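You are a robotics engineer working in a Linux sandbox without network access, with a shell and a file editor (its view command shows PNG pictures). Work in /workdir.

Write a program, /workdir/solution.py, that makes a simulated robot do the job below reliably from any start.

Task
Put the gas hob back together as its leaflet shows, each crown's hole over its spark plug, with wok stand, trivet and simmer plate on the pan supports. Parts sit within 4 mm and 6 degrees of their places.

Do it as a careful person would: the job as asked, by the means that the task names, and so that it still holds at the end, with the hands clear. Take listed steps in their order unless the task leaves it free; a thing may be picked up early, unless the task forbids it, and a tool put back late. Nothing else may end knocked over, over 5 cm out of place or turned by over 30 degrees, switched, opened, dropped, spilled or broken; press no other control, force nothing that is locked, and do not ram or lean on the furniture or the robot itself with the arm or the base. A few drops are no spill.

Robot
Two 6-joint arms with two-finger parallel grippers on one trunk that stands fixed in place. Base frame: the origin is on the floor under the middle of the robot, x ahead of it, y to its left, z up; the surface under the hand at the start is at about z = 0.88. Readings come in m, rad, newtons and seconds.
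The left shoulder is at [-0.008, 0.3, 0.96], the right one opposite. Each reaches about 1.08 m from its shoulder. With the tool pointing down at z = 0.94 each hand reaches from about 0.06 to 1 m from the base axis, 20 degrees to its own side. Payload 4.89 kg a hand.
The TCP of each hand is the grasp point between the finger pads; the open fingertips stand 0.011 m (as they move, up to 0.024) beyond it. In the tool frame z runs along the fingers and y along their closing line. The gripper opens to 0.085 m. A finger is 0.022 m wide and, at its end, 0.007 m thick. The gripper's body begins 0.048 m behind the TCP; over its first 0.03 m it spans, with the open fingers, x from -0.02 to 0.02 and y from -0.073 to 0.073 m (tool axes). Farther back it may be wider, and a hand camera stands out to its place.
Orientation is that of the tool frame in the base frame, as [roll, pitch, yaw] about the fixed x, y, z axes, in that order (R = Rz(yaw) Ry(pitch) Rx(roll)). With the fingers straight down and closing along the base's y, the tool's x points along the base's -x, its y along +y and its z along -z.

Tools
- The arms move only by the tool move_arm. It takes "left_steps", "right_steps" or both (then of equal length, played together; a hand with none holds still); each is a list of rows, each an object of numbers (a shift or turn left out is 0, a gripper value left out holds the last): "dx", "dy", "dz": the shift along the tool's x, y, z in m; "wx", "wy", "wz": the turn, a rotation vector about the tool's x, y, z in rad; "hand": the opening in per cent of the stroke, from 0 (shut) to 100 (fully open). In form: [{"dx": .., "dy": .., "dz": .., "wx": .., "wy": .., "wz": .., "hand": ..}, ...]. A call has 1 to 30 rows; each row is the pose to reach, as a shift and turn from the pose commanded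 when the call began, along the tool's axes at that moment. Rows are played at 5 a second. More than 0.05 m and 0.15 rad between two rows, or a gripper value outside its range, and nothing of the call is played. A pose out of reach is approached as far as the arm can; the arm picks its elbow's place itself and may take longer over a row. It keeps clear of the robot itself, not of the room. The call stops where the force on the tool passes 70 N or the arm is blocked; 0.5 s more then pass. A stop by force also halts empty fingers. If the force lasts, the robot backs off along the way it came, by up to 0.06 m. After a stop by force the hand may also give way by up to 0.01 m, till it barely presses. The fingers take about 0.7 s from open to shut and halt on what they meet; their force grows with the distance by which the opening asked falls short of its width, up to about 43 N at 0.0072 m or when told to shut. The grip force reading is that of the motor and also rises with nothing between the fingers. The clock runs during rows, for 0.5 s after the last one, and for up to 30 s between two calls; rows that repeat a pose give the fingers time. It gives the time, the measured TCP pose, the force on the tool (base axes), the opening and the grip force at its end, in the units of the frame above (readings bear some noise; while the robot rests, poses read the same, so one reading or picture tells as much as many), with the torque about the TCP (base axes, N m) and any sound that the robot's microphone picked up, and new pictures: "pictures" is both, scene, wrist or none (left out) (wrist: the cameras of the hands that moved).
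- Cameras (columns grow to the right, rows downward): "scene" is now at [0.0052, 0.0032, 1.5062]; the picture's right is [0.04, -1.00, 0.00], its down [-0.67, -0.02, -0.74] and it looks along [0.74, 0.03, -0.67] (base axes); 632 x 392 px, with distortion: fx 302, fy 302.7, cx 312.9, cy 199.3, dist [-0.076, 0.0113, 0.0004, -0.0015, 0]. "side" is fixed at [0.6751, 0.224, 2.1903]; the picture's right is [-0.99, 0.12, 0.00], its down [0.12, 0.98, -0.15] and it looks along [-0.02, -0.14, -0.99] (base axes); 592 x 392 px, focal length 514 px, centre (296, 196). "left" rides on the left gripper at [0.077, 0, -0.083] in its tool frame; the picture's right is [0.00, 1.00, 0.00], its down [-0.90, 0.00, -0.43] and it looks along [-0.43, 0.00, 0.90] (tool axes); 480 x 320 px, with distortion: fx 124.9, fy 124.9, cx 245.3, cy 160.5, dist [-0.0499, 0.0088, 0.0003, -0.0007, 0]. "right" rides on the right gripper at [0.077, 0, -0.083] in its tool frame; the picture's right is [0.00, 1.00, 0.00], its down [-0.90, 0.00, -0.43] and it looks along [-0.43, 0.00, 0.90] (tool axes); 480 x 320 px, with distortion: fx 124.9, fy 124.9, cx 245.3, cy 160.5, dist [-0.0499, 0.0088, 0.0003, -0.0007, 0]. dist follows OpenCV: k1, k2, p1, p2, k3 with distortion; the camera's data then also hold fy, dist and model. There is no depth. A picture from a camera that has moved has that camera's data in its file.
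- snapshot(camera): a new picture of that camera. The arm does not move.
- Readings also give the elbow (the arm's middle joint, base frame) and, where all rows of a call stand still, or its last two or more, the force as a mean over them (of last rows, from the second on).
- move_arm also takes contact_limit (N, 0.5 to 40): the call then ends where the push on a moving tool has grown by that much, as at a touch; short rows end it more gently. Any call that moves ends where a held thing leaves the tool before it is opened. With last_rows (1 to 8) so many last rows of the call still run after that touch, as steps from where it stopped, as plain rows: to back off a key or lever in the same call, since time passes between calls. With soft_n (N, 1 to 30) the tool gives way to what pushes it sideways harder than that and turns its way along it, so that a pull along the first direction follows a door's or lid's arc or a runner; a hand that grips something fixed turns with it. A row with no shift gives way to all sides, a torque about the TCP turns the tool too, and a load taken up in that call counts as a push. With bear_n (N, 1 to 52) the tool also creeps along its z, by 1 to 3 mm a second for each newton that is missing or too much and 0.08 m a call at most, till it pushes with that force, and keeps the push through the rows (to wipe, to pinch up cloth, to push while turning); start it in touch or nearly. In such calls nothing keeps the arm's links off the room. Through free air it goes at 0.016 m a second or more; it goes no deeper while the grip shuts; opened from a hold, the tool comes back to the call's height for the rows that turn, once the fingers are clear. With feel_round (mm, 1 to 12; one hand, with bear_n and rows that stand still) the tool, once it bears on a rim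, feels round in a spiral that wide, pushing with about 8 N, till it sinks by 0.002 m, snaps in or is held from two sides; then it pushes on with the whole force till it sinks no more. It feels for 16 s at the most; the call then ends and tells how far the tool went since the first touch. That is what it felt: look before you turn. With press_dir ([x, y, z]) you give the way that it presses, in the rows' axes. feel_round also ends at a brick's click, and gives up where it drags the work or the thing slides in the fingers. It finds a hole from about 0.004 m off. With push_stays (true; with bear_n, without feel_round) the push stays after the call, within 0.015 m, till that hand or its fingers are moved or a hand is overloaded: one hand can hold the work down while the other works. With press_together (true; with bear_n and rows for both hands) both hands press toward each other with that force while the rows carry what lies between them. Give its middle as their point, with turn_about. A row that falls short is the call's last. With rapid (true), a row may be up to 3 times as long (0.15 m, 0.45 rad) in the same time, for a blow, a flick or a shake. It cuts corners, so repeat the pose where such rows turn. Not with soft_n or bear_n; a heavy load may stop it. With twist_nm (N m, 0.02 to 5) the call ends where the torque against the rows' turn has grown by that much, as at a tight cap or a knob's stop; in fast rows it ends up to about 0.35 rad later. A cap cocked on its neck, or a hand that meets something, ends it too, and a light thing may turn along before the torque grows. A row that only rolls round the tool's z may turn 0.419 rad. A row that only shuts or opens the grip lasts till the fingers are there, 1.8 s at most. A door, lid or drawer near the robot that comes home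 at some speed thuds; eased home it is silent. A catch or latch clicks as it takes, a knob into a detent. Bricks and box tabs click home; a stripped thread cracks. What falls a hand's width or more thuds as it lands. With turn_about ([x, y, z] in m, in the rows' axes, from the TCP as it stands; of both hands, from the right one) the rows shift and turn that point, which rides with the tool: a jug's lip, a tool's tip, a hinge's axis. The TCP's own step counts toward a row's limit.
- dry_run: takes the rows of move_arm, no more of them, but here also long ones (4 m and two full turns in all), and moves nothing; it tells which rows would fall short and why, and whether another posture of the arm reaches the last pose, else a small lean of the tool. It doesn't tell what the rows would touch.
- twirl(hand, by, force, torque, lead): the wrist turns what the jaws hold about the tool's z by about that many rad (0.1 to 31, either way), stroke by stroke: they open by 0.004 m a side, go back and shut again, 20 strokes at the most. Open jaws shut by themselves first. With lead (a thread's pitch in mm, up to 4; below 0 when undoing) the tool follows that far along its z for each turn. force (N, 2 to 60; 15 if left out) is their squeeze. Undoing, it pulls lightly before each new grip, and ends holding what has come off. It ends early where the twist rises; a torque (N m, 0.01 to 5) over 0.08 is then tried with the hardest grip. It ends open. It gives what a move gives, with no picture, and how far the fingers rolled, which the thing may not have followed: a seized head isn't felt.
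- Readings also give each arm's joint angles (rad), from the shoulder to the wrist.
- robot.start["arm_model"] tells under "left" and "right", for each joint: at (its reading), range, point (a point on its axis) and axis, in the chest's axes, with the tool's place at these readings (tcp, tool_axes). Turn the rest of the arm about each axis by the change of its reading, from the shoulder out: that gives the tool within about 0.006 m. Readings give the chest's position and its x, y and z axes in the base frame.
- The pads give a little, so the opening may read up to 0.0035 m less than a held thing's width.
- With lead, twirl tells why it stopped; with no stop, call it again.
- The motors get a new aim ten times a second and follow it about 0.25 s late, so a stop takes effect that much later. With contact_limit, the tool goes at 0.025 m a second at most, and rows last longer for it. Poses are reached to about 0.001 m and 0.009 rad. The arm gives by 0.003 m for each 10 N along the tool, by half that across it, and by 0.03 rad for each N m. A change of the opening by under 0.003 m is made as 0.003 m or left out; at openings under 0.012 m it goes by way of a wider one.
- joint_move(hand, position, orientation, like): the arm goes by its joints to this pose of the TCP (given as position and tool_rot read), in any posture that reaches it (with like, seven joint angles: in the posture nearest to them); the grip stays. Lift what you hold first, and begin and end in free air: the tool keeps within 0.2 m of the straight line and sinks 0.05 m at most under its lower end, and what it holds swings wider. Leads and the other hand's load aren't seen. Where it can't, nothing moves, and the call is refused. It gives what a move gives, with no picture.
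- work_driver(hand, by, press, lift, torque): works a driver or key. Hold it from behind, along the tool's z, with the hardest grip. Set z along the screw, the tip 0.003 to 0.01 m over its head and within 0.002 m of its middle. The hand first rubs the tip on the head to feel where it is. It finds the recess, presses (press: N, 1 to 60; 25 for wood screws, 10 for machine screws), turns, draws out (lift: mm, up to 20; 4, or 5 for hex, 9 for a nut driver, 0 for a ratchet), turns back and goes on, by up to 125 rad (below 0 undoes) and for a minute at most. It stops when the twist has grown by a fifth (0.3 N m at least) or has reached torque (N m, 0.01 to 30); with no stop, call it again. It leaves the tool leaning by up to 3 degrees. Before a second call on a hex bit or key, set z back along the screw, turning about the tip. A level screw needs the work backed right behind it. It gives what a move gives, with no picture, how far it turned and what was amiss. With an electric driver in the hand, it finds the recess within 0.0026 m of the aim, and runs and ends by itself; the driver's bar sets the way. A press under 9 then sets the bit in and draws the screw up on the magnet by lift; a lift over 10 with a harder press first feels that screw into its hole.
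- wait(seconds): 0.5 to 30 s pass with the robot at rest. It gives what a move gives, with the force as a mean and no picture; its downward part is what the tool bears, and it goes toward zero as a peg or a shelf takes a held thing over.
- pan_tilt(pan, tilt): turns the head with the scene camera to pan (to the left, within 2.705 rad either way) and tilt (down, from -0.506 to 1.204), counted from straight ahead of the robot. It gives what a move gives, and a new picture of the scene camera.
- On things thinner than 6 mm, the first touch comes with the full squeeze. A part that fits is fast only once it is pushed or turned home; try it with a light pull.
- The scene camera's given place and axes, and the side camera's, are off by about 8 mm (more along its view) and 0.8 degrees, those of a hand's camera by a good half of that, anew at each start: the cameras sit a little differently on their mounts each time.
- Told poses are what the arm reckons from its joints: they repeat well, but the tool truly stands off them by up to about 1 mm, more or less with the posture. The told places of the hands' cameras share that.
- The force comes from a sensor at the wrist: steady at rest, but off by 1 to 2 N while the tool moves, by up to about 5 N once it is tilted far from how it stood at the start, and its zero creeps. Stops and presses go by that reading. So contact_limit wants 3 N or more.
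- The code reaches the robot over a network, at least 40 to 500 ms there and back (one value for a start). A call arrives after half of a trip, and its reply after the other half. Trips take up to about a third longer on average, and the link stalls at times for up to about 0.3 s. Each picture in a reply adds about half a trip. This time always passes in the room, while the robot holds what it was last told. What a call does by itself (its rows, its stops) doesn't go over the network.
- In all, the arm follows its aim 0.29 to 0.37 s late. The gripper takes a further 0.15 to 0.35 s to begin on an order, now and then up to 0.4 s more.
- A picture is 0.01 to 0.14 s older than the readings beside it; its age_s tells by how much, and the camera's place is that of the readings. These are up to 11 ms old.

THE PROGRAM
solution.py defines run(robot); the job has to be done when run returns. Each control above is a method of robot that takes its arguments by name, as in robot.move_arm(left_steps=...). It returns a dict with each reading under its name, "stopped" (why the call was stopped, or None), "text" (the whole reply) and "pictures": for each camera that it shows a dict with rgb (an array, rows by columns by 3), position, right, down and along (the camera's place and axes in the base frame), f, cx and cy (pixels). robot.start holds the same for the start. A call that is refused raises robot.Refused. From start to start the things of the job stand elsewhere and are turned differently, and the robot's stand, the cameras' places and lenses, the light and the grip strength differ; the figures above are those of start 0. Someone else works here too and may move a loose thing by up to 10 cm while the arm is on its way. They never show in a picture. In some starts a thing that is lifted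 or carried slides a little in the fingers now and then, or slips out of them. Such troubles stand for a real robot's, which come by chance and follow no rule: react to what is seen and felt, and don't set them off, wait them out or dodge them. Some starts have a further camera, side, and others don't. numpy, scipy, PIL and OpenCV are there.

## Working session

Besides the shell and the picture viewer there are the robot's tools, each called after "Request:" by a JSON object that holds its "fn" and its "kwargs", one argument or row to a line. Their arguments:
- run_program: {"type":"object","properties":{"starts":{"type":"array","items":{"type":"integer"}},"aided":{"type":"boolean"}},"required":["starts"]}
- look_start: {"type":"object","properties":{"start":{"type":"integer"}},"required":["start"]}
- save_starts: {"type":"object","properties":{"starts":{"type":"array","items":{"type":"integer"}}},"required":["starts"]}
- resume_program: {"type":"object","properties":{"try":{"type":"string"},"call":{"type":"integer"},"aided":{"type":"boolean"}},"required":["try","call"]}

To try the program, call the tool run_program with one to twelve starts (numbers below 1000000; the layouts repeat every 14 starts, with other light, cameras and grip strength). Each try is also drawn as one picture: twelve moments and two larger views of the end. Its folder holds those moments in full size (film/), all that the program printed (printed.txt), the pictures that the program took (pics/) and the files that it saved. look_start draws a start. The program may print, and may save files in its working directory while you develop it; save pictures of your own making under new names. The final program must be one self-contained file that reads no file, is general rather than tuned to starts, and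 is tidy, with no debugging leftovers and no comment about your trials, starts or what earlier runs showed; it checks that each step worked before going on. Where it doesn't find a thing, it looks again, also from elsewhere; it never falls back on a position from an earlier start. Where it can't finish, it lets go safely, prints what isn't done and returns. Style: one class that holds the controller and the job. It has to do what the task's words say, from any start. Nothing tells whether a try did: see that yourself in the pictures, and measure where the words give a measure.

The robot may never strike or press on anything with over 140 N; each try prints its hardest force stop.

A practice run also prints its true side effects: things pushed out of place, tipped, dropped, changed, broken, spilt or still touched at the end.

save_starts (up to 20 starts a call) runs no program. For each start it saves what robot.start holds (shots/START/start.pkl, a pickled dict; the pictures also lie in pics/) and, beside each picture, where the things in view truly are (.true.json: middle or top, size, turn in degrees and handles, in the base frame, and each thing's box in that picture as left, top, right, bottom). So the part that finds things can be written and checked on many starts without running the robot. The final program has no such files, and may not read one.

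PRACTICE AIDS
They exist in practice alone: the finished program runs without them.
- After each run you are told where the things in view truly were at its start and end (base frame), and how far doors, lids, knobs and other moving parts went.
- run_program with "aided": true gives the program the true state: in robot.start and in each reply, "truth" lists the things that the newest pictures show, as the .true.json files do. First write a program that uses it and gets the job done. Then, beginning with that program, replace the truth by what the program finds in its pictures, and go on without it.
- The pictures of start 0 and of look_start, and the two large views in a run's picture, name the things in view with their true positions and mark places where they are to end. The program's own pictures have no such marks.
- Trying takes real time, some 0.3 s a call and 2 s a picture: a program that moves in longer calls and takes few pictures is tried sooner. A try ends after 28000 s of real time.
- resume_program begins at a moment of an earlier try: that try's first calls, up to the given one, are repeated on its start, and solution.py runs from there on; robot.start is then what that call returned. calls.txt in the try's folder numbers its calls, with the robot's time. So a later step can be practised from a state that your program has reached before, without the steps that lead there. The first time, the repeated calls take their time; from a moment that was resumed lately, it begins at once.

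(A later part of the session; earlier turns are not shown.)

```bash
cd /workdir && ls && wc -l src/*.py && cat src/a_head.py src/a_parts.py src/b_motion.py
```

```text
__pycache__
build.py
cal.py
dev.py
devjob.py
dropjob.py
ds.py
e1.py
e2.py
e3.py
e4.py
ed.py
hob.py
lay.py
leaf_fit.pkl
leaf_top.npy
lib.py
m0right.npy
mock.py
mont.py
pics
rep.py
rep2.py
runs
shots
slides.py
solution.py
src
src_ctx5
src_ctx6
src_ctx7
start0
t1.py
t10.py
t11.py
t12.py
t13.py
t14.py
t15.py
t16.py
t2.py
t3.py
t4.py
t40.py
t41.py
t42.py
t43.py
t44.py
t45.py
t46.py
t47.py
t48.py
t49.py
t5.py
t50.py
t51.py
t6.py
t7.py
t8.py
t9.py
tab.py
v
   98 src/a_head.py
  141 src/a_parts.py
  175 src/b_motion.py
  186 src/c_camera.py
  216 src/d_room.py
  119 src/e_find.py
  244 src/f_carry.py
  111 src/g_cap.py
  125 src/h_supports.py
   93 src/i_job.py
 1508 total
"""Puts the gas hob back together: crowns, caps, pan supports, then the accessories.

Places are given in the hob's frame: the origin is on the counter under the middle of the
glass, x points to the back, y to the left and z up. Lengths are in m, angles in rad.
"""
from contextlib import suppress
from itertools import product
from types import SimpleNamespace as Record

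import cv2
import numpy as np
from scipy.interpolate import interp1d
from scipy.ndimage import distance_transform_edt, gaussian_filter1d, map_coordinates, maximum_filter
from scipy.optimize import least_squares
from scipy.signal import fftconvolve
from scipy.sparse import diags
from scipy.sparse.csgraph import dijkstra
from scipy.spatial.transform import Rotation, Slerp

DEG = np.pi / 180
UP = np.array([0., 0., 1.])
HANDS = ('right', 'left')

# The robot.
COUNTER = .88
STROKE = .085
CAMERA_AT = np.array([.077, 0, -.083])
CAMERA_AXES = Rotation.from_matrix([[0, -.9027, -.4303], [1, 0, 0], [0, -.4303, .9027]]).as_matrix()
PARK = {'right': (.35, -.6, 1.12), 'left': (.35, .62, 1.3)}

# The hob.
GLASS = np.array([.232, .288, .005])
CALIBRATION = ((.03, -.02, .17, -150, 0), (.08, .0, .26, -90, 0), (.0, -.06, .17, -45, 15),
               (.0, -.04, .17, 0, 0), (.15, -.15, .3, 0, -20), (.03, -.08, .24, 45, 15),
               (.07, -.04, .17, 90, 0), (.1, -.03, .22, 135, -10))
SURVEY = ((-.13, .42), (-.33, .42), (-.33, .65), (-.1, .68), (.13, .62), (.15, .42))
MAP_LOW, MAP_HIGH, MAP_PITCH = np.array([-.7, -.45]), np.array([.65, 1.1]), .003
TALL = .3


def rot(vector):
    return cv2.Rodrigues(np.array(vector, float))[0]


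def rotvec(matrix):
    return Rotation.from_matrix(matrix).as_rotvec()


def spin(angle):
    return rot([0, 0, angle])


def toward(angle):
    """Level unit vectors at the given angles."""
    return np.stack([np.cos(angle), np.sin(angle), np.zeros_like(angle)], -1)


def wrap(angle, period=2 * np.pi):
    return (angle + period / 2) % period - period / 2


def at(point, z):
    return np.array([point[0], point[1], z])


def apart(a, b):
    """The level distance between two points."""
    return np.linalg.norm((np.asarray(a) - b)[..., :2], axis=-1)


def grounded(point):
    """The point of the glass or the counter that lies under a point."""
    return at(point, GLASS[2] * (abs(point[:2]) < GLASS[:2]).all())


def down(heading, lean=0.):
    """Tool axes with the fingers down, leaning toward the heading that the camera faces."""
    return spin(heading) @ rot([0, -lean, 0]) @ np.diag([-1., 1., -1.])


def rolled(angle):
    """Tool axes with the camera at the back and the fingers swung from straight down to the right."""
    return rot([-angle, 0, 0]) @ down(0)


def tip_length(width):
    """How far the fingertips stand beyond the TCP at this opening."""
    return np.sqrt(.0571 ** 2 - (width / 2 - .005) ** 2) - .0325


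def hand_boxes(width):
    """Low and high corners of the hand's left half in tool axes: pad, link, knuckle, body."""
    half, tip = width / 2, tip_length(width)
    return np.array([[(-.011, half, tip - .038), (.011, half + .007, tip)],
                     [(-.014, half - .002, tip - .062), (.014, half + .024, tip - .036)],
                     [(-.02, .7 * half, -.1), (.02, .058 + .35 * half, tip - .06)],
                     [(-.035, 0, -.24), (.035, .04, -.062)]])


def shape(radius, height, outline, tones, rings, bars=(), fold=0, sure=.2):
    """How a part looks from above, from sizes in mm and angles in degrees.

    outline: the height and the radii of the circles by which it is spotted from afar.
    tones: bands as (inner radius, outer radius, darkest, lightest), the counter's tone being 1.
    rings: round edges as (radius, height, sign); the sign is 1 where it gets lighter outward.
    bars: radial marks that tell its turn, as (angle, from, to, height, half width, sign).
    fold: in how many turns it is the same, 0 if it is round. sure: the least match that counts.
    """
    edges = []
    for r, z, sign in rings:
        edges += [(u * r + z * UP, u, sign, False)
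                  for u in toward(np.linspace(0, 2 * np.pi, int(12 + 1.2 * r), endpoint=False))]
    for angle, inner, outer, z, half, sign in bars:
        u, across = toward(np.array([angle, angle + 90]) * DEG)
        edges += [(u * r + z * UP + side * half * across, side * across, -sign, True)
                  for r in np.linspace(inner, outer, 10) for side in (1, -1)]
    points, outward, signs, marks = map(np.array, zip(*edges))
    return dict(radius=radius / 1e3, height=height / 1e3, outline=np.array(outline) / 1e3, tones=tones,
                pairs=np.stack([points - .9 * outward, points + .9 * outward]) / 1e3, signs=signs,
                marks=marks, fold=fold, sure=sure)


def cap_shape(radius, z=1.5, sign=1):
    return shape(radius, 5, (z + .5, radius - .7), [(0, radius - 4, 0, .2)], [(radius - .25, z, sign)], sure=.38)


def crown_marks(angle, inner, outer, z, half, rib_inner, rib_half):
    """The boxed hole for the spark plug, and the two ribs at a third of a turn from it."""
    return [(angle, inner, outer, z, .8, 1), (-angle, inner, outer, z, .8, 1), (0, outer - 7, outer, z, half, -1),
            (120, rib_inner, rib_inner + 6.5, z, rib_half, 1), (-120, rib_inner, rib_inner + 6.5, z, rib_half, 1)]


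DIAGONALS = (45, 135, 225, 315)
SHAPES = {
    'wok ring': shape(65, 6, (2, 64, 33.3), [(0, 28, .75, 2), (38, 60, 0, .2)],
                      [(64.7, 1.5, 1), (32.8, 3, -1)], sure=.38),
    'large cap': cap_shape(49.5),
    'medium cap': cap_shape(37),
    'small cap': cap_shape(26.5),
    'wok cap': cap_shape(23.2),
    'small crown': shape(23.5, 20, (14, 23.2), [(0, 4, 0, .36), (7, 19, .3, .6)],
                         [(4.5, 17.5, 1), (14, 16, -1), (18, 19.5, 1), (23.5, 16, 0)],
                         crown_marks(15, 11, 21, 19, 3.5, 13, 1.4), 1),
    'medium crown': shape(32.5, 18, (14, 32), [(0, 4, 0, .36), (8, 28, .3, .6)],
                          [(5.5, 15.5, 1), (24.5, 15, -1), (27, 17.5, 1), (32, 14.5, 0)],
                          crown_marks(12, 17, 30, 17.2, 4.5, 22, 1.6), 1),
    'large crown': shape(44.5, 17.4, (14, 44), [(0, 4, 0, .36), (10, 40, .3, .6)],
                         [(7.5, 16, 1), (36.5, 13, -1), (39, 17.5, 1), (44.5, 13.5, 0)],
                         crown_marks(8, 28, 42, 17.2, 4.2, 34, 1.8), 1),
    'wok crown': shape(62, 22, (14, 61.5), [(0, 57, .35, .65)],
                       [(4.5, 17, 1), (16.5, 22, 1), (40.5, 20, 1), (56.5, 22, 1), (61.5, 18.5, 0)],
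                       [(a, 28, 38, 16, 9.3, -1) for a in (80, 200, 320)], 3),
    'trivet': shape(50.5, 16, (14, 50), [(0, 12, .6, 2), (44, 49, 0, .45)], [(50, 14, 0)],
                    [(a, 14, 40, 15, 2.6, 0) for a in DIAGONALS], 4, .28),
    'simmer plate': shape(70, 12, (11, 69.3), [(0, 55, .7, 1.05), (55, 66, .7, 1.05)],
                          [(r + side, 12, side) for r in (20, 35, 50) for side in (-1, 1)] + [(69.3, 11, 0)],
                          [(0, 62, 112, 19, 8.3, 0)], 1, .09),
    'wok stand': shape(76.5, 42, (22, 68.5, 76.7), [(0, 40, .7, 2), (60, 68, .45, .9), (82, 90, .7, 2)],
                       [(68.5, 23.5, 1), (76.7, 22, 0)],
                       [(a, *prong, 2.5, 0) for a in DIAGONALS for prong in ((70, 78, 40), (60, 68, 29))], 4, .17),
}
SEATED_SHAPES = {'wok ring': shape(65, 6, (), (), [(35, 3, -1)], sure=.13),
                 'wok cap': shape(23.2, 5, (), (), [(23, 1.5, 1)], sure=.16)}
# Against the black glass, the black parts may show lighter as well as darker.
DIM_SHAPES = {'wok ring': shape(65, 6, (4, 64.5, 34.5), (), [(64.7, 3.5, 0), (34.5, 4.5, 0)]),
              **{name: cap_shape(1e3 * SHAPES[name]['radius'], 3.5, 0) for name in SHAPES if 'cap' in name}}


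def hold(width, opening, tip, squeeze=0, release=None, radius=0, bearings=range(0, 360, 10),
         leans=(0, 8, -8, 15, -15, 22, -22), inset=4, wedge=0):
    """How a part is gripped, from sizes in mm and angles in degrees.

    The fingers close along a radius, on the point at that radius and one of the bearings, with
    their low corner at the height tip and that point inset from the corner. A part too wide for
    them is wedged between the open fingers by pushing that much deeper, and squeezed out again.
    """
    corners = []
    for bearing, side, lean in product(bearings, (90, -90) if radius else (90,), leans):
        R = down((bearing + side) * DEG, lean * DEG)
        corner = np.array([11 * np.sign(lean), 0, 1e3 * tip_length(width / 1e3)])
        middle = corner - [inset * np.sign(lean), 0, 0]
        corners.append((3e-5 * abs(lean), at(radius * toward(bearing * DEG) - R @ middle, tip - R[2] @ corner) / 1e3, R))
    return Record(width=width / 1e3, opening=opening / 1e3, squeeze=squeeze / 1e3, tip=tip / 1e3,
                  release=(release or opening) / 1e3, wedge=wedge / 1e3, poses=corners)


def duty(burner, seat, hold, angle=0, slack=2, after=None, covers=None):
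    """Where a part belongs: over which point, at what height (mm) and turn (degrees).

    slack: how much higher it may come to rest. after: what has to be in place first. covers: its crown.
    """
    return dict(goal=at(burner, seat / 1e3), goal_angle=angle * DEG, hold=hold, slack=slack / 1e3,
                after=after, covers=covers)


WOK, MEDIUM, LARGE, SMALL = np.array([(-.0751, .1633), (.1258, .1505), (.1236, -.162), (-.077, -.1625)])
# What stands on the glass, as middle, radius and top: dishes, cups, thermocouples, spark plugs and knobs.
FIXTURES = [(WOK, .085, .013), (MEDIUM, .056, .009), (LARGE, .066, .009), (SMALL, .056, .009),
            (WOK, .048, .016), (MEDIUM, .02, .016), (LARGE, .024, .016), (SMALL, .016, .016),
            (MEDIUM + (.025, -.028), .006, .026), (LARGE + (.034, -.033), .006, .026),
            (SMALL + (.021, -.018), .006, .026), (WOK + (-.012, .029), .004, .026),
            (MEDIUM + (.023, -.012), .004, .026), (LARGE + (.035, -.013), .004, .026),
            (SMALL + (.017, -.005), .004, .026)] + [((-.2, -.06 * k), .02, .025) for k in range(4)]
SIDES = [side + shift for side in (0, 90, 180, 270) for shift in (-8, 0, 8)]
CROWNS = {
    'small crown': duty(SMALL, 7, hold(47.7, 57, 9), -15.6),
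    'medium crown': duty(MEDIUM, 11, hold(64.8, 74, 8), -28),
    'large crown': duty(LARGE, 11, hold(85, 85, 14, release=78, leans=(10, -10, 16, -16), inset=13, wedge=23), -21),
    'wok crown': duty(WOK, 13, hold(40, 52, 16, leans=(0, 8, -8)), -87),
}
CAPS = {
    'small cap': duty(SMALL, 26, hold(53.1, 60, .5, 49), slack=1.2, covers='small crown'),
    'medium cap': duty(MEDIUM, 28, hold(74.1, 81, .5, 70), slack=1.2, covers='medium crown'),
    'wok ring': duty(WOK, 33, hold(32.4, 42, .5, 24, 38, radius=49.5, leans=(0,)), slack=1.2,
                     covers='wok crown'),
    'wok cap': duty(WOK, 33, hold(46.5, 53.5, .5, 42.5, 50, leans=(0,)), slack=1.2,
                    covers='wok crown', after='wok ring'),
}
LARGE_CAP = {'large cap': duty(LARGE, 28, hold(4.5, 28, 0, bearings=()), covers='large crown')}
ACCESSORIES = {
    'simmer plate': duty(LARGE, 45, hold(55, 66, 12.8, radius=87, bearings=(0,), leans=(0,)), 136),
    'trivet': duty(SMALL, 45, hold(8.7, 24, 7, radius=46, bearings=SIDES, leans=(0, 10, -10))),
    'wok stand': duty(WOK + (.0017, .0058), 46, hold(9.6, 28, 8, radius=71.5, bearings=SIDES, leans=(0, 10, -10)), -1),
}
DUTIES = {**CROWNS, **CAPS, **LARGE_CAP, **ACCESSORIES}

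# The pan supports: half their length and width between the bars' middles, and where they belong.
# handles: where the top bar is free to be gripped. crosses: where its raised fingers point. pinches: two
# bars that cross, each as a point for the fingertips and the hand's heading, the second by the centre of mass.
FRAME = np.array([.1975, .134])
CROSSBAR = .017
SUPPORTS = {
    'left pan support': dict(goal=np.array([.0245, .1205, 0]), goal_angle=-DEG, handles=(0, -.015, -.03, -.045, -.07),
                             crosses=(WOK + (.0017, .0058), MEDIUM + (0, .003)), bears=('wok stand',),
                             pinches=(((.04, .035, .039), 0), ((CROSSBAR, .005, .009), -90))),
    'right pan support': dict(goal=np.array([.024, -.1623, 0]), goal_angle=0., handles=(.024,),
                              crosses=(SMALL, LARGE), bears=('trivet', 'simmer plate'),
                              pinches=(((CROSSBAR, .075, .009), -90), ((-.004, 0, .038), 0))),
}

class HobJob:
    """The controller and the job. A step that fails raises RuntimeError and is tried again."""

    def __init__(self, robot):
        self.robot = robot
        self.reply = robot.start
        self.troubles = (RuntimeError, robot.Refused)
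        chest, axes = np.array(self.reply['chest position']), np.array(self.reply['chest axes']).T
        self.arms = {}
        for hand in HANDS:
            model, used = robot.start['arm_model'][hand], [0, 1, 3, 4, 5, 6]
            self.arms[hand] = Record(
                home=np.array(model['at'])[used], limits=np.array(model['range'])[used],
                points=np.array(model['point'])[used] @ axes.T + chest,
                axes=np.array(model['axis'])[used] @ axes.T,
                tcp=axes @ model['tcp'] + chest, tool=axes @ np.array(model['tool_axes']).T,
                origin=COUNTER * UP, yaw=0., mount=np.zeros(6), calibrated=False, parked=False,
                aim=None, behind=None, beyond=[])
        self.table = self.grid(MAP_LOW, MAP_HIGH, MAP_PITCH, 0)
        self.worktop = (abs(self.table[..., 0] + .06) < .38) & (abs(self.table[..., 1] - .53) < .22)
        self.heights = np.zeros(self.worktop.shape)
        self.parts = {name: Record(name=name, place=None, angle=0., tilt=np.eye(3), done=False, astray=False,
                                   shaken=False, stops=0, failures=0, tried=[], **SHAPES[name], **DUTIES[name])
                      for name in SHAPES}
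        self.supports = [Record(name=name, place=None, angle=0., done=False, failures=0, **SUPPORTS[name])
                         for name in SUPPORTS]
        self.hand, self.held, self.way = 'right', None, None
        self.surveyed = []

    # ------------------------------------------------------------------ kinematics

    def to_base(self, hand, p, R):
        arm = self.arms[hand]
        return arm.origin + spin(arm.yaw) @ p, spin(arm.yaw) @ R

    def to_hob(self, hand, p, R):
        arm = self.arms[hand]
        return (np.asarray(p) - arm.origin) @ spin(arm.yaw), spin(-arm.yaw) @ R

    def base_pose(self, hand):
        return (np.array(self.reply[hand + '_position'], float),
                Rotation.from_euler('xyz', self.reply[hand + '_tool_rot']).as_matrix())

    def pose(self, hand):
        return self.to_hob(hand, *self.base_pose(hand))

    def width(self, hand):
        return self.reply[hand + '_grip_width']

    def force(self, hand):
        return np.array(self.reply[hand + '_ft_force']) @ spin(self.arms[hand].yaw)

    def joints(self, hand):
        return np.array(self.reply[hand + '_joint angles'])[[0, 1, 3, 4, 5, 6]]

    def chain(self, hand, q):
        """The tool's pose and the joints' points and axes at these angles, in the base frame."""
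        arm = self.arms[hand]
        t, R, points, axes = np.zeros(3), np.eye(3), [], []
        for point, axis, turn in zip(arm.points, arm.axes, q - arm.home):
            points.append(R @ point + t)
            axes.append(R @ axis)
            step = rot(axis * turn)
            t, R = t + R @ (point - step @ point), R @ step
        return R @ arm.tcp + t, R @ arm.tool, np.array(points), np.array(axes)

    def solve(self, hand, p, R, margin=0.):
        """Joint angles for a pose in the arm's usual posture, or None if it is out of reach."""
        arm = self.arms[hand]
        p, R = self.to_base(hand, p, R)
        q = arm.home.copy()
        low, high = arm.limits.T.copy()
        low[[2, 4]], high[0] = (.15 + margin, .15), 1.13 - margin / 2
        misses = [np.inf] * 4
        for _ in range(40):
            t, tool, points, axes = self.chain(hand, q)
            error = np.r_[p - t, .3 * np.cross(tool[:, 2], R[:, 2])]
            misses.append(np.linalg.norm(error))
            if misses[-1] > .9 * misses[-5]:
                break
            if misses[-1] < 5e-4:
                roll = np.arctan2(np.cross(tool[:, 0], R[:, 0]) @ axes[5], tool[:, 0] @ R[:, 0])
                q[5] = wrap(q[5] + roll)
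                return q if abs(q[5]) < high[5] - .03 - margin / 2 and apart(points[5], points[0]) > .23 else None
            swing = axes[:5] - np.outer(axes[:5] @ tool[:, 2], tool[:, 2])
            J = np.hstack([np.cross(axes[:5], t - points[:5]), .3 * swing])
            step = np.linalg.solve(J @ J.T + 1e-4 * np.eye(5), J @ error)
            q[:5] = np.clip(q[:5] + step / max(1, abs(step).max() / .5), low[:5], high[:5])
        return None

    # ------------------------------------------------------------------ motion

    def play(self, hand, poses, width=None, pressing=False, **options):
        """Runs the tool through the poses and tells why it stopped early, if it did.

        Rows count from the measured pose, or while pressing from the pose last aimed at.
        """
        arm = self.arms[hand]
        arm.parked = False
        p0, R0 = arm.aim if pressing else self.pose(hand)
        rows = []
        for p, R in poses:
            numbers = np.r_[(p - p0) @ R0, rotvec(R0.T @ R)].tolist()
            rows.append(dict(zip(('dx', 'dy', 'dz', 'wx', 'wy', 'wz'), numbers)))
            if width is not None:
                rows[-1]['hand'] = float(np.clip(100 * width / STROKE, 0, 100))
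        self.reply = self.robot.move_arm(**{hand + '_steps': rows}, **options)
        arm.aim = self.pose(hand) if self.reply['stopped'] else poses[-1]
        row = np.argmin([np.linalg.norm(p - arm.aim[0]) for p, _ in poses])
        arm.behind = poses[max(row - 2, 0) if self.reply['stopped'] else row // 2]
        return self.reply['stopped']

    def swing(self, hand, p, R0, R):
        """The tool's axes as a function of the share of a turn, the way round that the wrist allows."""
        if np.allclose(R0, R, atol=.03):
            return Slerp([0, 1], Rotation.from_matrix([R0, R]))
        q0, q1 = self.joints(hand), self.solve(hand, p, R)
        if q1 is None:
            raise RuntimeError(f'a pose is out of reach of the {hand} arm')
        if abs(q1 - q0).max() < 1:
            return Slerp([0, 1], Rotation.from_matrix([R0, R]))
        shares = np.linspace(0, 1, 13)
        turns = [self.to_hob(hand, *self.chain(hand, q0 + s * (q1 - q0))[:2])[1] for s in shares[1:-1]]
        return Slerp(shares, Rotation.from_matrix([R0, *turns, R]))

    def follow(self, hand, points, turns, width=None, step=.04, turn=.13, pressing=False, **options):
        """Follows a finely sampled path and tells whether a touch that was asked for ended it."""
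        effort = np.maximum(np.linalg.norm(np.diff(points, axis=0), axis=1) / step,
                            (turns[:-1].inv() * turns[1:]).magnitude() / turn)
        clock = np.r_[0, np.cumsum(effort + 1e-9)]
        ticks = np.linspace(0, clock[-1], int(clock[-1]) + 2)[1:]
        poses = list(zip(interp1d(clock, points, axis=0)(ticks), Slerp(clock, turns)(ticks).as_matrix()))
        poses += [poses[-1]] * (2 if 'pictures' in options else 1)
        count = 1 + (len(poses) - 1) // (9 if self.held and self.held.hold.wedge else 30)
        for k, piece in enumerate(np.array_split(np.arange(len(poses)), count)):
            settings = {key: options[key] for key in options if key != 'pictures' or k == count - 1}
            stopped = self.play(hand, [poses[i] for i in piece], width, pressing or k > 0, **settings)
            if self.held and not self.holds(hand, self.held):
                raise RuntimeError(f'the {self.held.name} is not in the fingers')
            if stopped and 'contact_limit' in options and 'changed by' in stopped:
                return True
            if stopped:
                raise RuntimeError(stopped)
        if not pressing and np.linalg.norm(self.pose(hand)[0] - points[-1]) > .015:
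            self.arms[hand].beyond.append(poses[-1])
            raise RuntimeError(f'the {hand} arm fell short')
        return False

    def move(self, hand, p, R=None, width=None, pressing=False, **options):
        """Moves in a straight line."""
        p0, R0 = self.arms[hand].aim if pressing else self.pose(hand)
        shares = np.linspace(0, 1, 25)
        turns = self.swing(hand, p, R0, R0 if R is None else R)(shares)
        return self.follow(hand, p0 + np.outer(shares, p - p0), turns, width, pressing=pressing, **options)

    def touch(self, hand, p, limit=4, step=.002):
        """Moves slowly toward p and tells whether something was met on the way."""
        return self.move(hand, p, step=step, contact_limit=limit)

    def descend(self, hand, p, step=.004):
        """Goes down to p with care; what stops the fingers on the way is entered in the height map."""
        if self.touch(hand, p, step=step) and self.pose(hand)[0][2] > p[2] + .002:
            self.note_obstacle(hand)

    def rise(self, hand, z, step=.04):
        p, R = self.pose(hand)
        if p[2] < z:
            self.move(hand, at(p, z), R, step=step)

    def grip(self, hand, width):
        """Drives the fingers to an opening and gives the opening that they reach."""
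        self.play(hand, [self.arms[hand].aim] * 4, width, pressing=True)
        return self.width(hand)
```

```bash
cd /workdir && cat src/c_camera.py src/d_room.py
```

```text
    # ------------------------------------------------------------------ cameras

    def view(self, name):
        """The named camera's picture in the last reply, with what is needed to measure in it."""
        picture = self.reply['pictures'][name]
        rgb = np.asarray(picture['rgb'], np.float32)
        view = Record(
            rgb=rgb, gray=rgb.mean(2), tone=(rgb / (.9 * np.percentile(rgb, 90, axis=(0, 1)))).min(2).astype(np.float32),
            hand=name if name in HANDS else None,
            focal=np.array([picture['f'], picture.get('fy', picture['f'])]),
            centre=np.array([picture['cx'], picture['cy']]) - .5,
            lens=np.array(picture.get('dist', np.zeros(5)), float), free=np.ones(rgb.shape[:2], np.float32))
        view.dim = np.sqrt(cv2.GaussianBlur(view.gray, (0, 0), .6) / 255)
        if view.hand:
            view.pose = self.base_pose(name)
            view.free = self.past_the_hand(view, self.width(name))
        else:
            axes = np.column_stack([picture[key] for key in ('right', 'down', 'along')])
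            view.pose = np.array(picture['position'], float), Rotation.from_matrix(axes).as_matrix()
        return view

    def past_the_hand(self, view, width):
        """1 for the pixels of a hand camera that do not show the hand itself, else 0."""
        rows, columns = view.gray.shape
        pixels = np.dstack(np.meshgrid(np.arange(1.5, columns, 4), np.arange(1.5, rows, 4)))
        flat = cv2.undistortPoints(((pixels - view.centre) / view.focal).reshape(-1, 1, 2), np.eye(3), view.lens)
        rays = np.c_[flat[:, 0], np.ones(len(flat))] @ CAMERA_AXES.T
        rays[:, 1] = abs(rays[:, 1]) + 1e-9
        free = np.ones(len(rays), bool)
        for low, high in hand_boxes(width):
            a, b = (low - .004 - CAMERA_AT) / rays, (high + .004 - CAMERA_AT) / rays
            enter, leave = np.minimum(a, b).max(1), np.maximum(a, b).min(1)
            free &= (enter > leave) | (leave < 0)
        free = cv2.resize(free.reshape(pixels.shape[:2]).astype(np.float32), (columns, rows))
        return (free > .99).astype(np.float32)

    def look(self, hand, p, R, width=None):
        self.move(hand, p, R, width, pictures='wrist')
        return self.view(hand)

    def camera(self, view):
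        """Where the camera of a view was, and its axes."""
        p, R = self.to_hob(view.hand or 'right', *view.pose)
        if view.hand:
            mount = self.arms[view.hand].mount
            p, R = p + R @ (CAMERA_AT + mount[:3]), R @ CAMERA_AXES @ rot(mount[3:])
        return p, R

    def project(self, view, points):
        p, R = self.camera(view)
        seen = (points - p) @ R
        depth = np.maximum(seen[..., 2], 1e-3)
        x, y = seen[..., 0] / depth, seen[..., 1] / depth
        r, (k1, k2, p1, p2, k3) = x * x + y * y, view.lens
        gain = 1 + r * (k1 + r * (k2 + r * k3))
        pixels = np.stack([x * gain + 2 * p1 * x * y + p2 * (r + 2 * x * x),
                           y * gain + 2 * p2 * x * y + p1 * (r + 2 * y * y)], -1) * view.focal + view.centre
        pixels[r > 6] = -99
        return pixels

    def sample(self, view, points, image=None):
        """What a view shows at a table of points; NaN where it does not show them."""
        pixels = self.project(view, points).astype(np.float32)
        values = cv2.remap(view.gray if image is None else image, pixels, None, cv2.INTER_LINEAR)
        values[cv2.remap(view.free, pixels, None, cv2.INTER_LINEAR) < .99] = np.nan
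        return values

    @staticmethod
    def grid(low, high, pitch, z):
        x, y = np.meshgrid(*(np.arange(a, b + pitch / 2, pitch) for a, b in zip(low, high)), indexing='ij')
        return np.dstack([x, y, np.full_like(x, z)])

    @staticmethod
    def blend(layers, share=.5):
        """The quantile over the layers of those that hold a value at a place."""
        ranked = np.sort(layers, axis=0)
        count = np.isfinite(ranked).sum(0)
        rank = np.round(share * np.maximum(count - 1, 0)).astype(int)
        return np.take_along_axis(ranked, rank[None], 0)[0]

    def edges(self, view, points, outward, reach):
        """The strongest dark-to-light edge within reach (pixels) of each point of an outline.

        Gives its pixel, the outward direction in the picture, and whether there is one.
        """
        pixels = self.project(view, points)
        along = self.project(view, points + 1e-3 * np.cross(UP, outward)) - pixels
        across = along[:, ::-1] * [-1, 1] / (np.linalg.norm(along, axis=1)[:, None] + 1e-9)
        across *= np.sign((across * (self.project(view, points + 1e-3 * outward) - pixels)).sum(1))[:, None]
        shifts = np.arange(-reach - 2, reach + 2.1, .25)
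        line = (pixels[:, None] + across[:, None] * shifts[:, None]).transpose(2, 0, 1)[::-1]
        slope = 4 * gaussian_filter1d(map_coordinates(view.gray, line, order=1), 2.5, order=1)
        peak, row = slope[:, 8:-8].argmax(1) + 8, np.arange(len(points))
        a, b, c = slope[row, peak - 1], slope[row, peak], slope[row, peak + 1]
        found = (b >= np.maximum(a, c)) & (b > 10) & (map_coordinates(view.free, line, order=1).min(1) > .99)
        shift = shifts[peak] + .125 * (a - c) / np.minimum(a - 2 * b + c, -1e-6)
        return pixels + across * shift[:, None], across, found

    # ------------------------------------------------------------------ the hob's frame

    def spot_hob(self, views):
        """Sets both arms' frames roughly, from the dark rectangle of the glass."""
        for arm in self.arms.values():
            arm.origin, arm.yaw = COUNTER * UP, 0.
        table = self.grid((-1.3, -1.3), (1.3, 1.3), .01, GLASS[2])
        light = self.blend([self.sample(v, table) / np.percentile(v.gray, 85) for v in views])
        dark = np.nan_to_num(np.clip((.35 - light) / .15, -1, 1))
        stamp, best = self.grid((-.42, -.42), (.42, .42), .01, 0), (-np.inf,)
        for yaw in np.arange(-90, 90, 1.5) * DEG:
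            outside = (abs(stamp @ spin(yaw)) - GLASS)[..., :2].max(2)
            inner, border = outside < 0, abs(outside - .02) < .02
            rim = abs(outside + .02) < .02
            kernel = (inner / inner.sum() + rim / rim.sum()) / 2 - border / border.sum()
            score = cv2.filter2D(dark.astype(np.float32), -1, kernel)
            best = max(best, (score.max(), yaw, tuple(table.reshape(-1, 3)[score.argmax()])))
        score, yaw, middle = best
        if toward(yaw) @ middle < 0:
            yaw += np.pi
        for arm in self.arms.values():
            arm.origin, arm.yaw = at(middle, COUNTER), yaw
        return score > 1

    def find_hob(self):
        views = [self.view(name) for name in ('scene', *HANDS)]
        for pan in (-.5, 0, -1, .5, None):
            if self.spot_hob(views):
                return
            if pan is not None:
                self.reply = self.robot.pan_tilt(pan=pan, tilt=.7)
                views.append(self.view('scene'))
        raise RuntimeError('the hob is not in sight')

    def fit_glass(self, hand, views):
        """Fits the camera's mount and the arm's frame to the glass's edges; gives the misfit."""
        arm = self.arms[hand]
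        run = np.linspace(-.96, .96, 50)[:, None]
        outward = np.repeat(toward(np.arange(4) * np.pi / 2), 50, 0)
        outline = (outward + np.tile(run, (4, 1)) * np.cross(UP, outward)) * GLASS

        def settle(x):
            arm.mount, arm.origin, arm.yaw = x[:6], at(x[6:8], arm.origin[2]), x[8]

        def silhouette(view):
            behind = ((outline - self.camera(view)[0]) * outward).sum(1) > 0
            return outline + np.outer(behind, GLASS[2] * UP)

        def misfit(x):
            settle(x)
            parts = [((self.project(view, points) - pixels) * across).sum(1) - x[9]
                     for view, points, pixels, across in marks]
            return np.concatenate(parts + [x[:6] * 30])

        x = np.r_[arm.mount, arm.origin[:2], arm.yaw, 0]
        for reach in (16, 8, 3, 2):
            marks = []
            for view in views:
                points = silhouette(view)
                pixels, across, found = self.edges(view, points, outward, reach)
                marks.append((view, points[found], pixels[found], across[found]))
            fit = least_squares(misfit, x, loss='cauchy', f_scale=reach / 6, x_scale='jac')
            x = fit.x
            settle(x)
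        return np.median(abs(fit.fun)) if len(fit.fun) > 40 * len(views) else np.inf

    def calibrate(self, hand):
        """Feels the height of the glass and looks at its front left corner from all sides."""
        arm = self.arms[hand]
        corner = GLASS * [-1, 1, 0]
        spot = corner + [.04, -.04, 0]
        self.move(hand, at(spot, .2), down(0), STROKE)
        self.move(hand, at(spot, .045), down(0), 0)
        if not self.touch(hand, at(spot, .015)):
            raise RuntimeError('the glass is not where it was seen')
        arm.origin = arm.origin + UP * (self.pose(hand)[0][2] - tip_length(0) - GLASS[2])
        self.rise(hand, .1)
        views = []
        for x, y, z, heading, lean in CALIBRATION:
            R = down(heading * DEG, lean * DEG)
            p = corner + [x, y, z] - R @ CAMERA_AT
            if self.solve(hand, p, R, .1) is not None:
                views.append(self.look(hand, p, R, STROKE))
        if self.fit_glass(hand, views) > .4:
            raise RuntimeError('the edges of the glass are not clear')
        arm.calibrated = True
        return views

    # ------------------------------------------------------------------ obstacles and routes

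    def bare(self, view):
        """1 for the pixels that look like the empty counter: light, pale and smooth."""
        counter = np.nanpercentile(self.sample(view, self.table[::4, ::4], view.rgb)[self.worktop[::4, ::4]], 65, axis=0)
        tone = cv2.GaussianBlur(view.rgb / counter.astype(np.float32), (0, 0), 1)
        light = tone.mean(2)
        plain = (light > .55) & (np.ptp(tone, axis=2) < .15 * light) & (np.hypot(*np.gradient(light)) < .04)
        return cv2.erode(plain.astype(np.float32), np.ones((3, 3)))

    def map_obstacles(self, views):
        """Carves a height map: space is free where the counter or a known part is seen through it."""
        x, y = self.table[..., 0], self.table[..., 1]
        aisle = (x < -.44) & (y < .76) | (x < -.22) & (y < .36) | (x < GLASS[0] + .012) & (y < GLASS[1] + .012)
        known = aisle.copy()
        for part in self.parts.values():
            if part.place is not None:
                known |= apart(self.table, part.place) < part.radius + .012 + part.height / 2
        floors = [(known | (self.sample(v, self.table, self.bare(v)) > .5)).astype(np.float32) for v in views]
        levels = np.r_[np.arange(0, .05, .005), np.arange(.05, .161, .01)]
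        self.heights = np.zeros_like(x)
        for z, above in zip(levels, np.r_[levels[1:], TALL]):
            through = 0
            for view, floor in zip(views, floors):
                eye = self.camera(view)[0]
                gain, (row, column) = eye[2] / max(eye[2] - z, .02), (eye[:2] - MAP_LOW) / MAP_PITCH
                warp = np.array([[gain, 0, column * (1 - gain)], [0, gain, row * (1 - gain)]])
                through = through + cv2.warpAffine(floor, warp, floor.shape[::-1], flags=cv2.WARP_INVERSE_MAP)
            self.heights[(through < 1.5) & (self.heights >= z - .011)] = above
        disc = cv2.getStructuringElement(cv2.MORPH_ELLIPSE, (9, 9))
        bulk = cv2.morphologyEx(self.heights, cv2.MORPH_OPEN, disc)
        tall = cv2.dilate(bulk, disc)
        self.heights = np.where(tall > .11, tall, np.minimum(self.heights, np.clip(bulk, .03, .06)))
        self.heights[aisle] = 0
        self.heights[(x > .34) | (y < -GLASS[1] - .04) & (x > -GLASS[0])] = TALL

    def relief(self, *without):
        """The height map with the hob, the supports and the other parts on it; the bare counter lies at -1."""
        heights = np.where(self.heights > 0, self.heights, -1)
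        areas = [((abs(self.table) < GLASS).all(2), GLASS[2])]
        areas += [(apart(self.table, at(middle, 0)) < radius, top) for middle, radius, top in FIXTURES]
        areas += [(apart(self.table, part.place) < part.radius, part.place[2] + part.height)
                  for part in self.parts.values() if part.place is not None and part.name not in without]
        for support in self.supports:
            if support.place is not None:
                x, y, _ = (self.table - support.place).transpose(2, 0, 1)
                edge = np.maximum(abs(x) - FRAME[0], abs(y) - FRAME[1])
                frame = (edge < .005) & ((edge > -.005) | (abs(x - CROSSBAR) < .005))
                areas.append((frame, .019) if support.done else (edge < .02, .051))
                for cross in support.crosses:
                    off = abs(self.table[..., :2] - cross)
                    areas.append(((edge < .005) & (off.min(2) < .004) & (off.max(2) > .03), .051))
        for area, top in areas:
            heights[area] = np.maximum(heights[area], top)
        return heights

    def note_obstacle(self, hand):
        """Enters in the height map that something stands under the fingertips, and ends the step."""
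        (p, R), width = self.pose(hand), self.width(hand)
        for side in (1, -1):
            tip = p + R @ [0, side * (width / 2 + .004), tip_length(width)]
            near = apart(self.table, tip) < .005
            self.heights[near] = np.maximum(self.heights[near], tip[2])
        raise RuntimeError('something is in the way of the fingers')

    @staticmethod
    def cloud(width, count):
        """Points of the hand in tool axes, blurred the more the farther they are from the fingertips."""
        random = np.random.default_rng(0)
        camera = [(.03, 0, -.11), (.1, .025, -.065)]
        clouds = []
        for (low, high), blur in zip([*hand_boxes(width), camera], (.002, .005, .01, .01, .01)):
            points = random.uniform(low, high, (count, 3)) + random.normal(0, blur, (count, 3)) * [1, 1, 0]
            points[:, 2] = high[2] - (high[2] - points[:, 2]) ** 2 / (high[2] - low[2])
            clouds += [points, points * [-1 if high[0] == -low[0] else 1, -1, 1]]
        return np.vstack(clouds)

    @staticmethod
    def depth(heights, points):
        """How far the points lie under the height map."""
        cell = np.clip(np.round((points[..., :2] - MAP_LOW) / MAP_PITCH).astype(int), 0, np.array(heights.shape) - 1)
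        return heights[cell[..., 0], cell[..., 1]] - points[..., 2]

    def crowding(self, heights, points):
        """The share of the points that lie under the height map."""
        return np.clip(self.depth(heights, points) / .002, 0, 1).mean()

    def lane(self, part, start, end):
        """The way for a part that leads over the fewest things and keeps over the counter, in case it falls."""
        heights, table = self.relief(part.name)[::3, ::3], self.table[::3, ::3]
        x, y = table[..., 0], table[..., 1]
        void = (x < -.17) & (y < .03) | (x < -GLASS[0] - .02) & (y < GLASS[1] + .06) | (x < -.44)
        flat, toll = (heights > 0) & (y > GLASS[1]), 1
        for things, margin, price in ((flat, .005, 3), (heights > .014, .02, 6), (heights > .05, .06, 20), (void, .01, 30)):
            room = distance_transform_edt(~things) * 3 * MAP_PITCH - part.radius
            toll = toll + price * np.clip((margin - room) / (part.radius + margin), 0, 1)
        steps = [(i, j) for i, j in product(range(-2, 3), repeat=2) if np.gcd(i, j) == 1]
        offsets = [i * toll.shape[1] + j for i, j in steps]
        toll[:, [0, 1, -2, -1]] = 1e3
        graph = diags(toll.ravel()) @ diags(np.hypot(*np.transpose(steps)), offsets, (toll.size,) * 2)
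        table = table.reshape(-1, 3)
        cell, last = (apart(table, p).argmin() for p in (start, end))
        onward, points = dijkstra(graph, indices=last, return_predecessors=True)[1], [start]
        while cell != last:
            cell = onward[cell]
            points.append(at(table[cell], start[2]))
        points = np.array(points + [end])
        run = np.r_[0, np.cumsum(apart(points[1:], points[:-1]) + 1e-9)]
        points = interp1d(run, points, axis=0)(np.linspace(0, run[-1], 61))
        return np.vstack([start, gaussian_filter1d(points, 2, axis=0, mode='nearest')[1:-1], end])

    def routes(self, hand, p, R, width, load):
        """Ways to a pose as (points, turns), the best first: over what is low, by a margin, and round what is tall."""
        (p0, R0), shares = self.pose(hand), np.linspace(0, 1, 61)
        swing, margin = self.swing(hand, p, R0, R), .025
        heights, cloud = self.relief(), np.vstack([self.cloud(self.width(hand), 15), self.cloud(width, 15)])
        vias = [(p0 + p) / 2, *self.grid((-.3, -.05), (.1, .55), .15, 0).reshape(-1, 3)]
        ways = [(interp1d([0, .5, 1], [p0, via, p], axis=0)(shares), np.zeros(3), .5) for via in vias]
        floors = [np.linspace(p0[2], p[2], 61), max(p0[2], p[2])]
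        if load is not None:
            heights, cloud, middle = self.relief(self.held.name), np.vstack([cloud, load]), load.mean(0)
            ways.append((self.lane(self.held, p0 + R0 @ middle, p + R @ middle), middle, 0))
            floors, margin = [np.r_[p0[2], np.zeros(59), p[2]]], .01
        ground = maximum_filter(np.maximum(heights, 0) * (heights < TALL), 2 * int(margin / MAP_PITCH) + 1) + margin
        routes = []
        for early, late in ((0, 1), (0, .5), (.5, 1), (.3, .7)):
            turns = swing(np.clip((shares - early) / (late - early), 0, 1))
            turned = cloud @ turns.as_matrix().transpose(0, 2, 1)
            for (way, offset, extra), floor in product(ways, floors):
                points = (way - turns.apply(offset)) * [1, 1, 0]
                lowest = np.maximum(self.depth(ground, points[:, None] + turned).max(1), floor)
                points[:, 2] = (lowest - .6 * apart(points[:, None], points)).max(1)
                cost = np.linalg.norm(np.diff([p0, *points, p], axis=0), axis=1).sum() - .01 * (late - early) + extra
                routes.append((cost + 300 * self.crowding(heights, points[:, None] + turned), points, turns))
        return [route[1:] for route in sorted(routes, key=lambda route: route[0])]

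    def passable(self, hand, points, turns):
        """Whether the arm reaches all of a path without its wrist running into the stop."""
        roll = self.joints(hand)[5]
        for point, R in zip(points[10::10], turns[10::10].as_matrix()):
            q = self.solve(hand, point, R)
            if q is None or abs(q[5] - roll) > np.pi:
                return False
            roll = q[5]
        return True

    def travel(self, hand, p, R, width=None, load=None, **options):
        """Goes to a pose by the best way.

        load: points of the part that it holds, in the tool's axes. It is carried low and slowly, as it may fall.
        """
        routes = self.routes(hand, p, R, self.width(hand) if width is None else width, load)
        points, turns = next((route for route in routes if self.passable(hand, *route)), (None, None))
        if points is None:
            raise RuntimeError(f'no way leads the {hand} arm there')
        step = .04 if load is None else .015
        if points[0, 2] > self.pose(hand)[0][2] + .012:
            self.rise(hand, points[0, 2], step)
        points, turns = np.vstack([self.pose(hand)[0], points, p]), turns[np.r_[0, :61, 60]]
        if points[-2, 2] > p[2] + .012:
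            self.follow(hand, points[:-1], turns[:-1], width, step)
            points, turns = points[-2:], turns[-2:]
        self.follow(hand, points, turns, width, step, **options)

    def park(self, hand):
        if not self.arms[hand].parked:
            self.travel(hand, *self.to_hob(hand, PARK[hand], down(0)))
            self.arms[hand].parked = True

    def reach(self, hand, p, R):
        """Joint angles for a pose that the arm can take with ease, coming from above; else None."""
        if any(apart(p, spot) < .02 and np.trace(R.T @ axes) > 2.8 for spot, axes in self.arms[hand].beyond):
            return None
        q = self.solve(hand, p, R, .1)
        return q if q is not None and (p[2] > .12 or self.solve(hand, at(p, .12), R, .1) is not None) else None

    def freest(self, hand, poses, width, without=()):
        """The cost and the index of the reachable pose that keeps the hand clearest of things."""
        heights, cloud = self.relief(*without), self.cloud(width, 300)
        roll, best = self.joints(hand)[5], (np.inf, None)
        costs = [self.crowding(heights, p + cloud @ R.T) for p, R in poses]
        for k in np.argsort(costs):
            q = self.reach(hand, *poses[k]) if costs[k] < best[0] else None
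            if q is not None:
                best = min(best, (costs[k] + 2e-4 * abs(q[5] - roll), k))
        return best

    def hover(self, hand, poses, width, without=(), above=.02):
        """Goes to a point above the freest of the poses, and gives that pose."""
        k = self.freest(hand, poses, width, without)[1]
        if k is None:
            raise RuntimeError(f'a pose is out of reach of the {hand} arm')
        p, R = poses[k]
        self.travel(hand, p + above * UP, R, width)
        return p, R

    def look_down(self, hand, eye, leans=(0, 15), headings=np.arange(-180, 180, 15)):
        """Takes a picture with the hand's camera at the eye; None if the arm cannot get it there."""
        for lean in leans:
            poses = [(eye - R @ CAMERA_AT, R) for R in (down(a * DEG, lean * DEG) for a in headings)]
            cost, k = self.freest(hand, poses, STROKE)
            if cost < .003:
                self.travel(hand, *poses[k], STROKE, pictures='wrist')
                return self.view(hand)
        return None

    def use(self, hand):
        """Gets the other arm out of the way, and this one calibrated."""
        for other in HANDS:
            if other != hand:
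                self.park(other)
        self.hand = hand
        if not self.arms[hand].calibrated:
            self.travel(hand, np.array([-.25, .3, .25]), down(0))
            self.surveyed += self.calibrate(hand)
```

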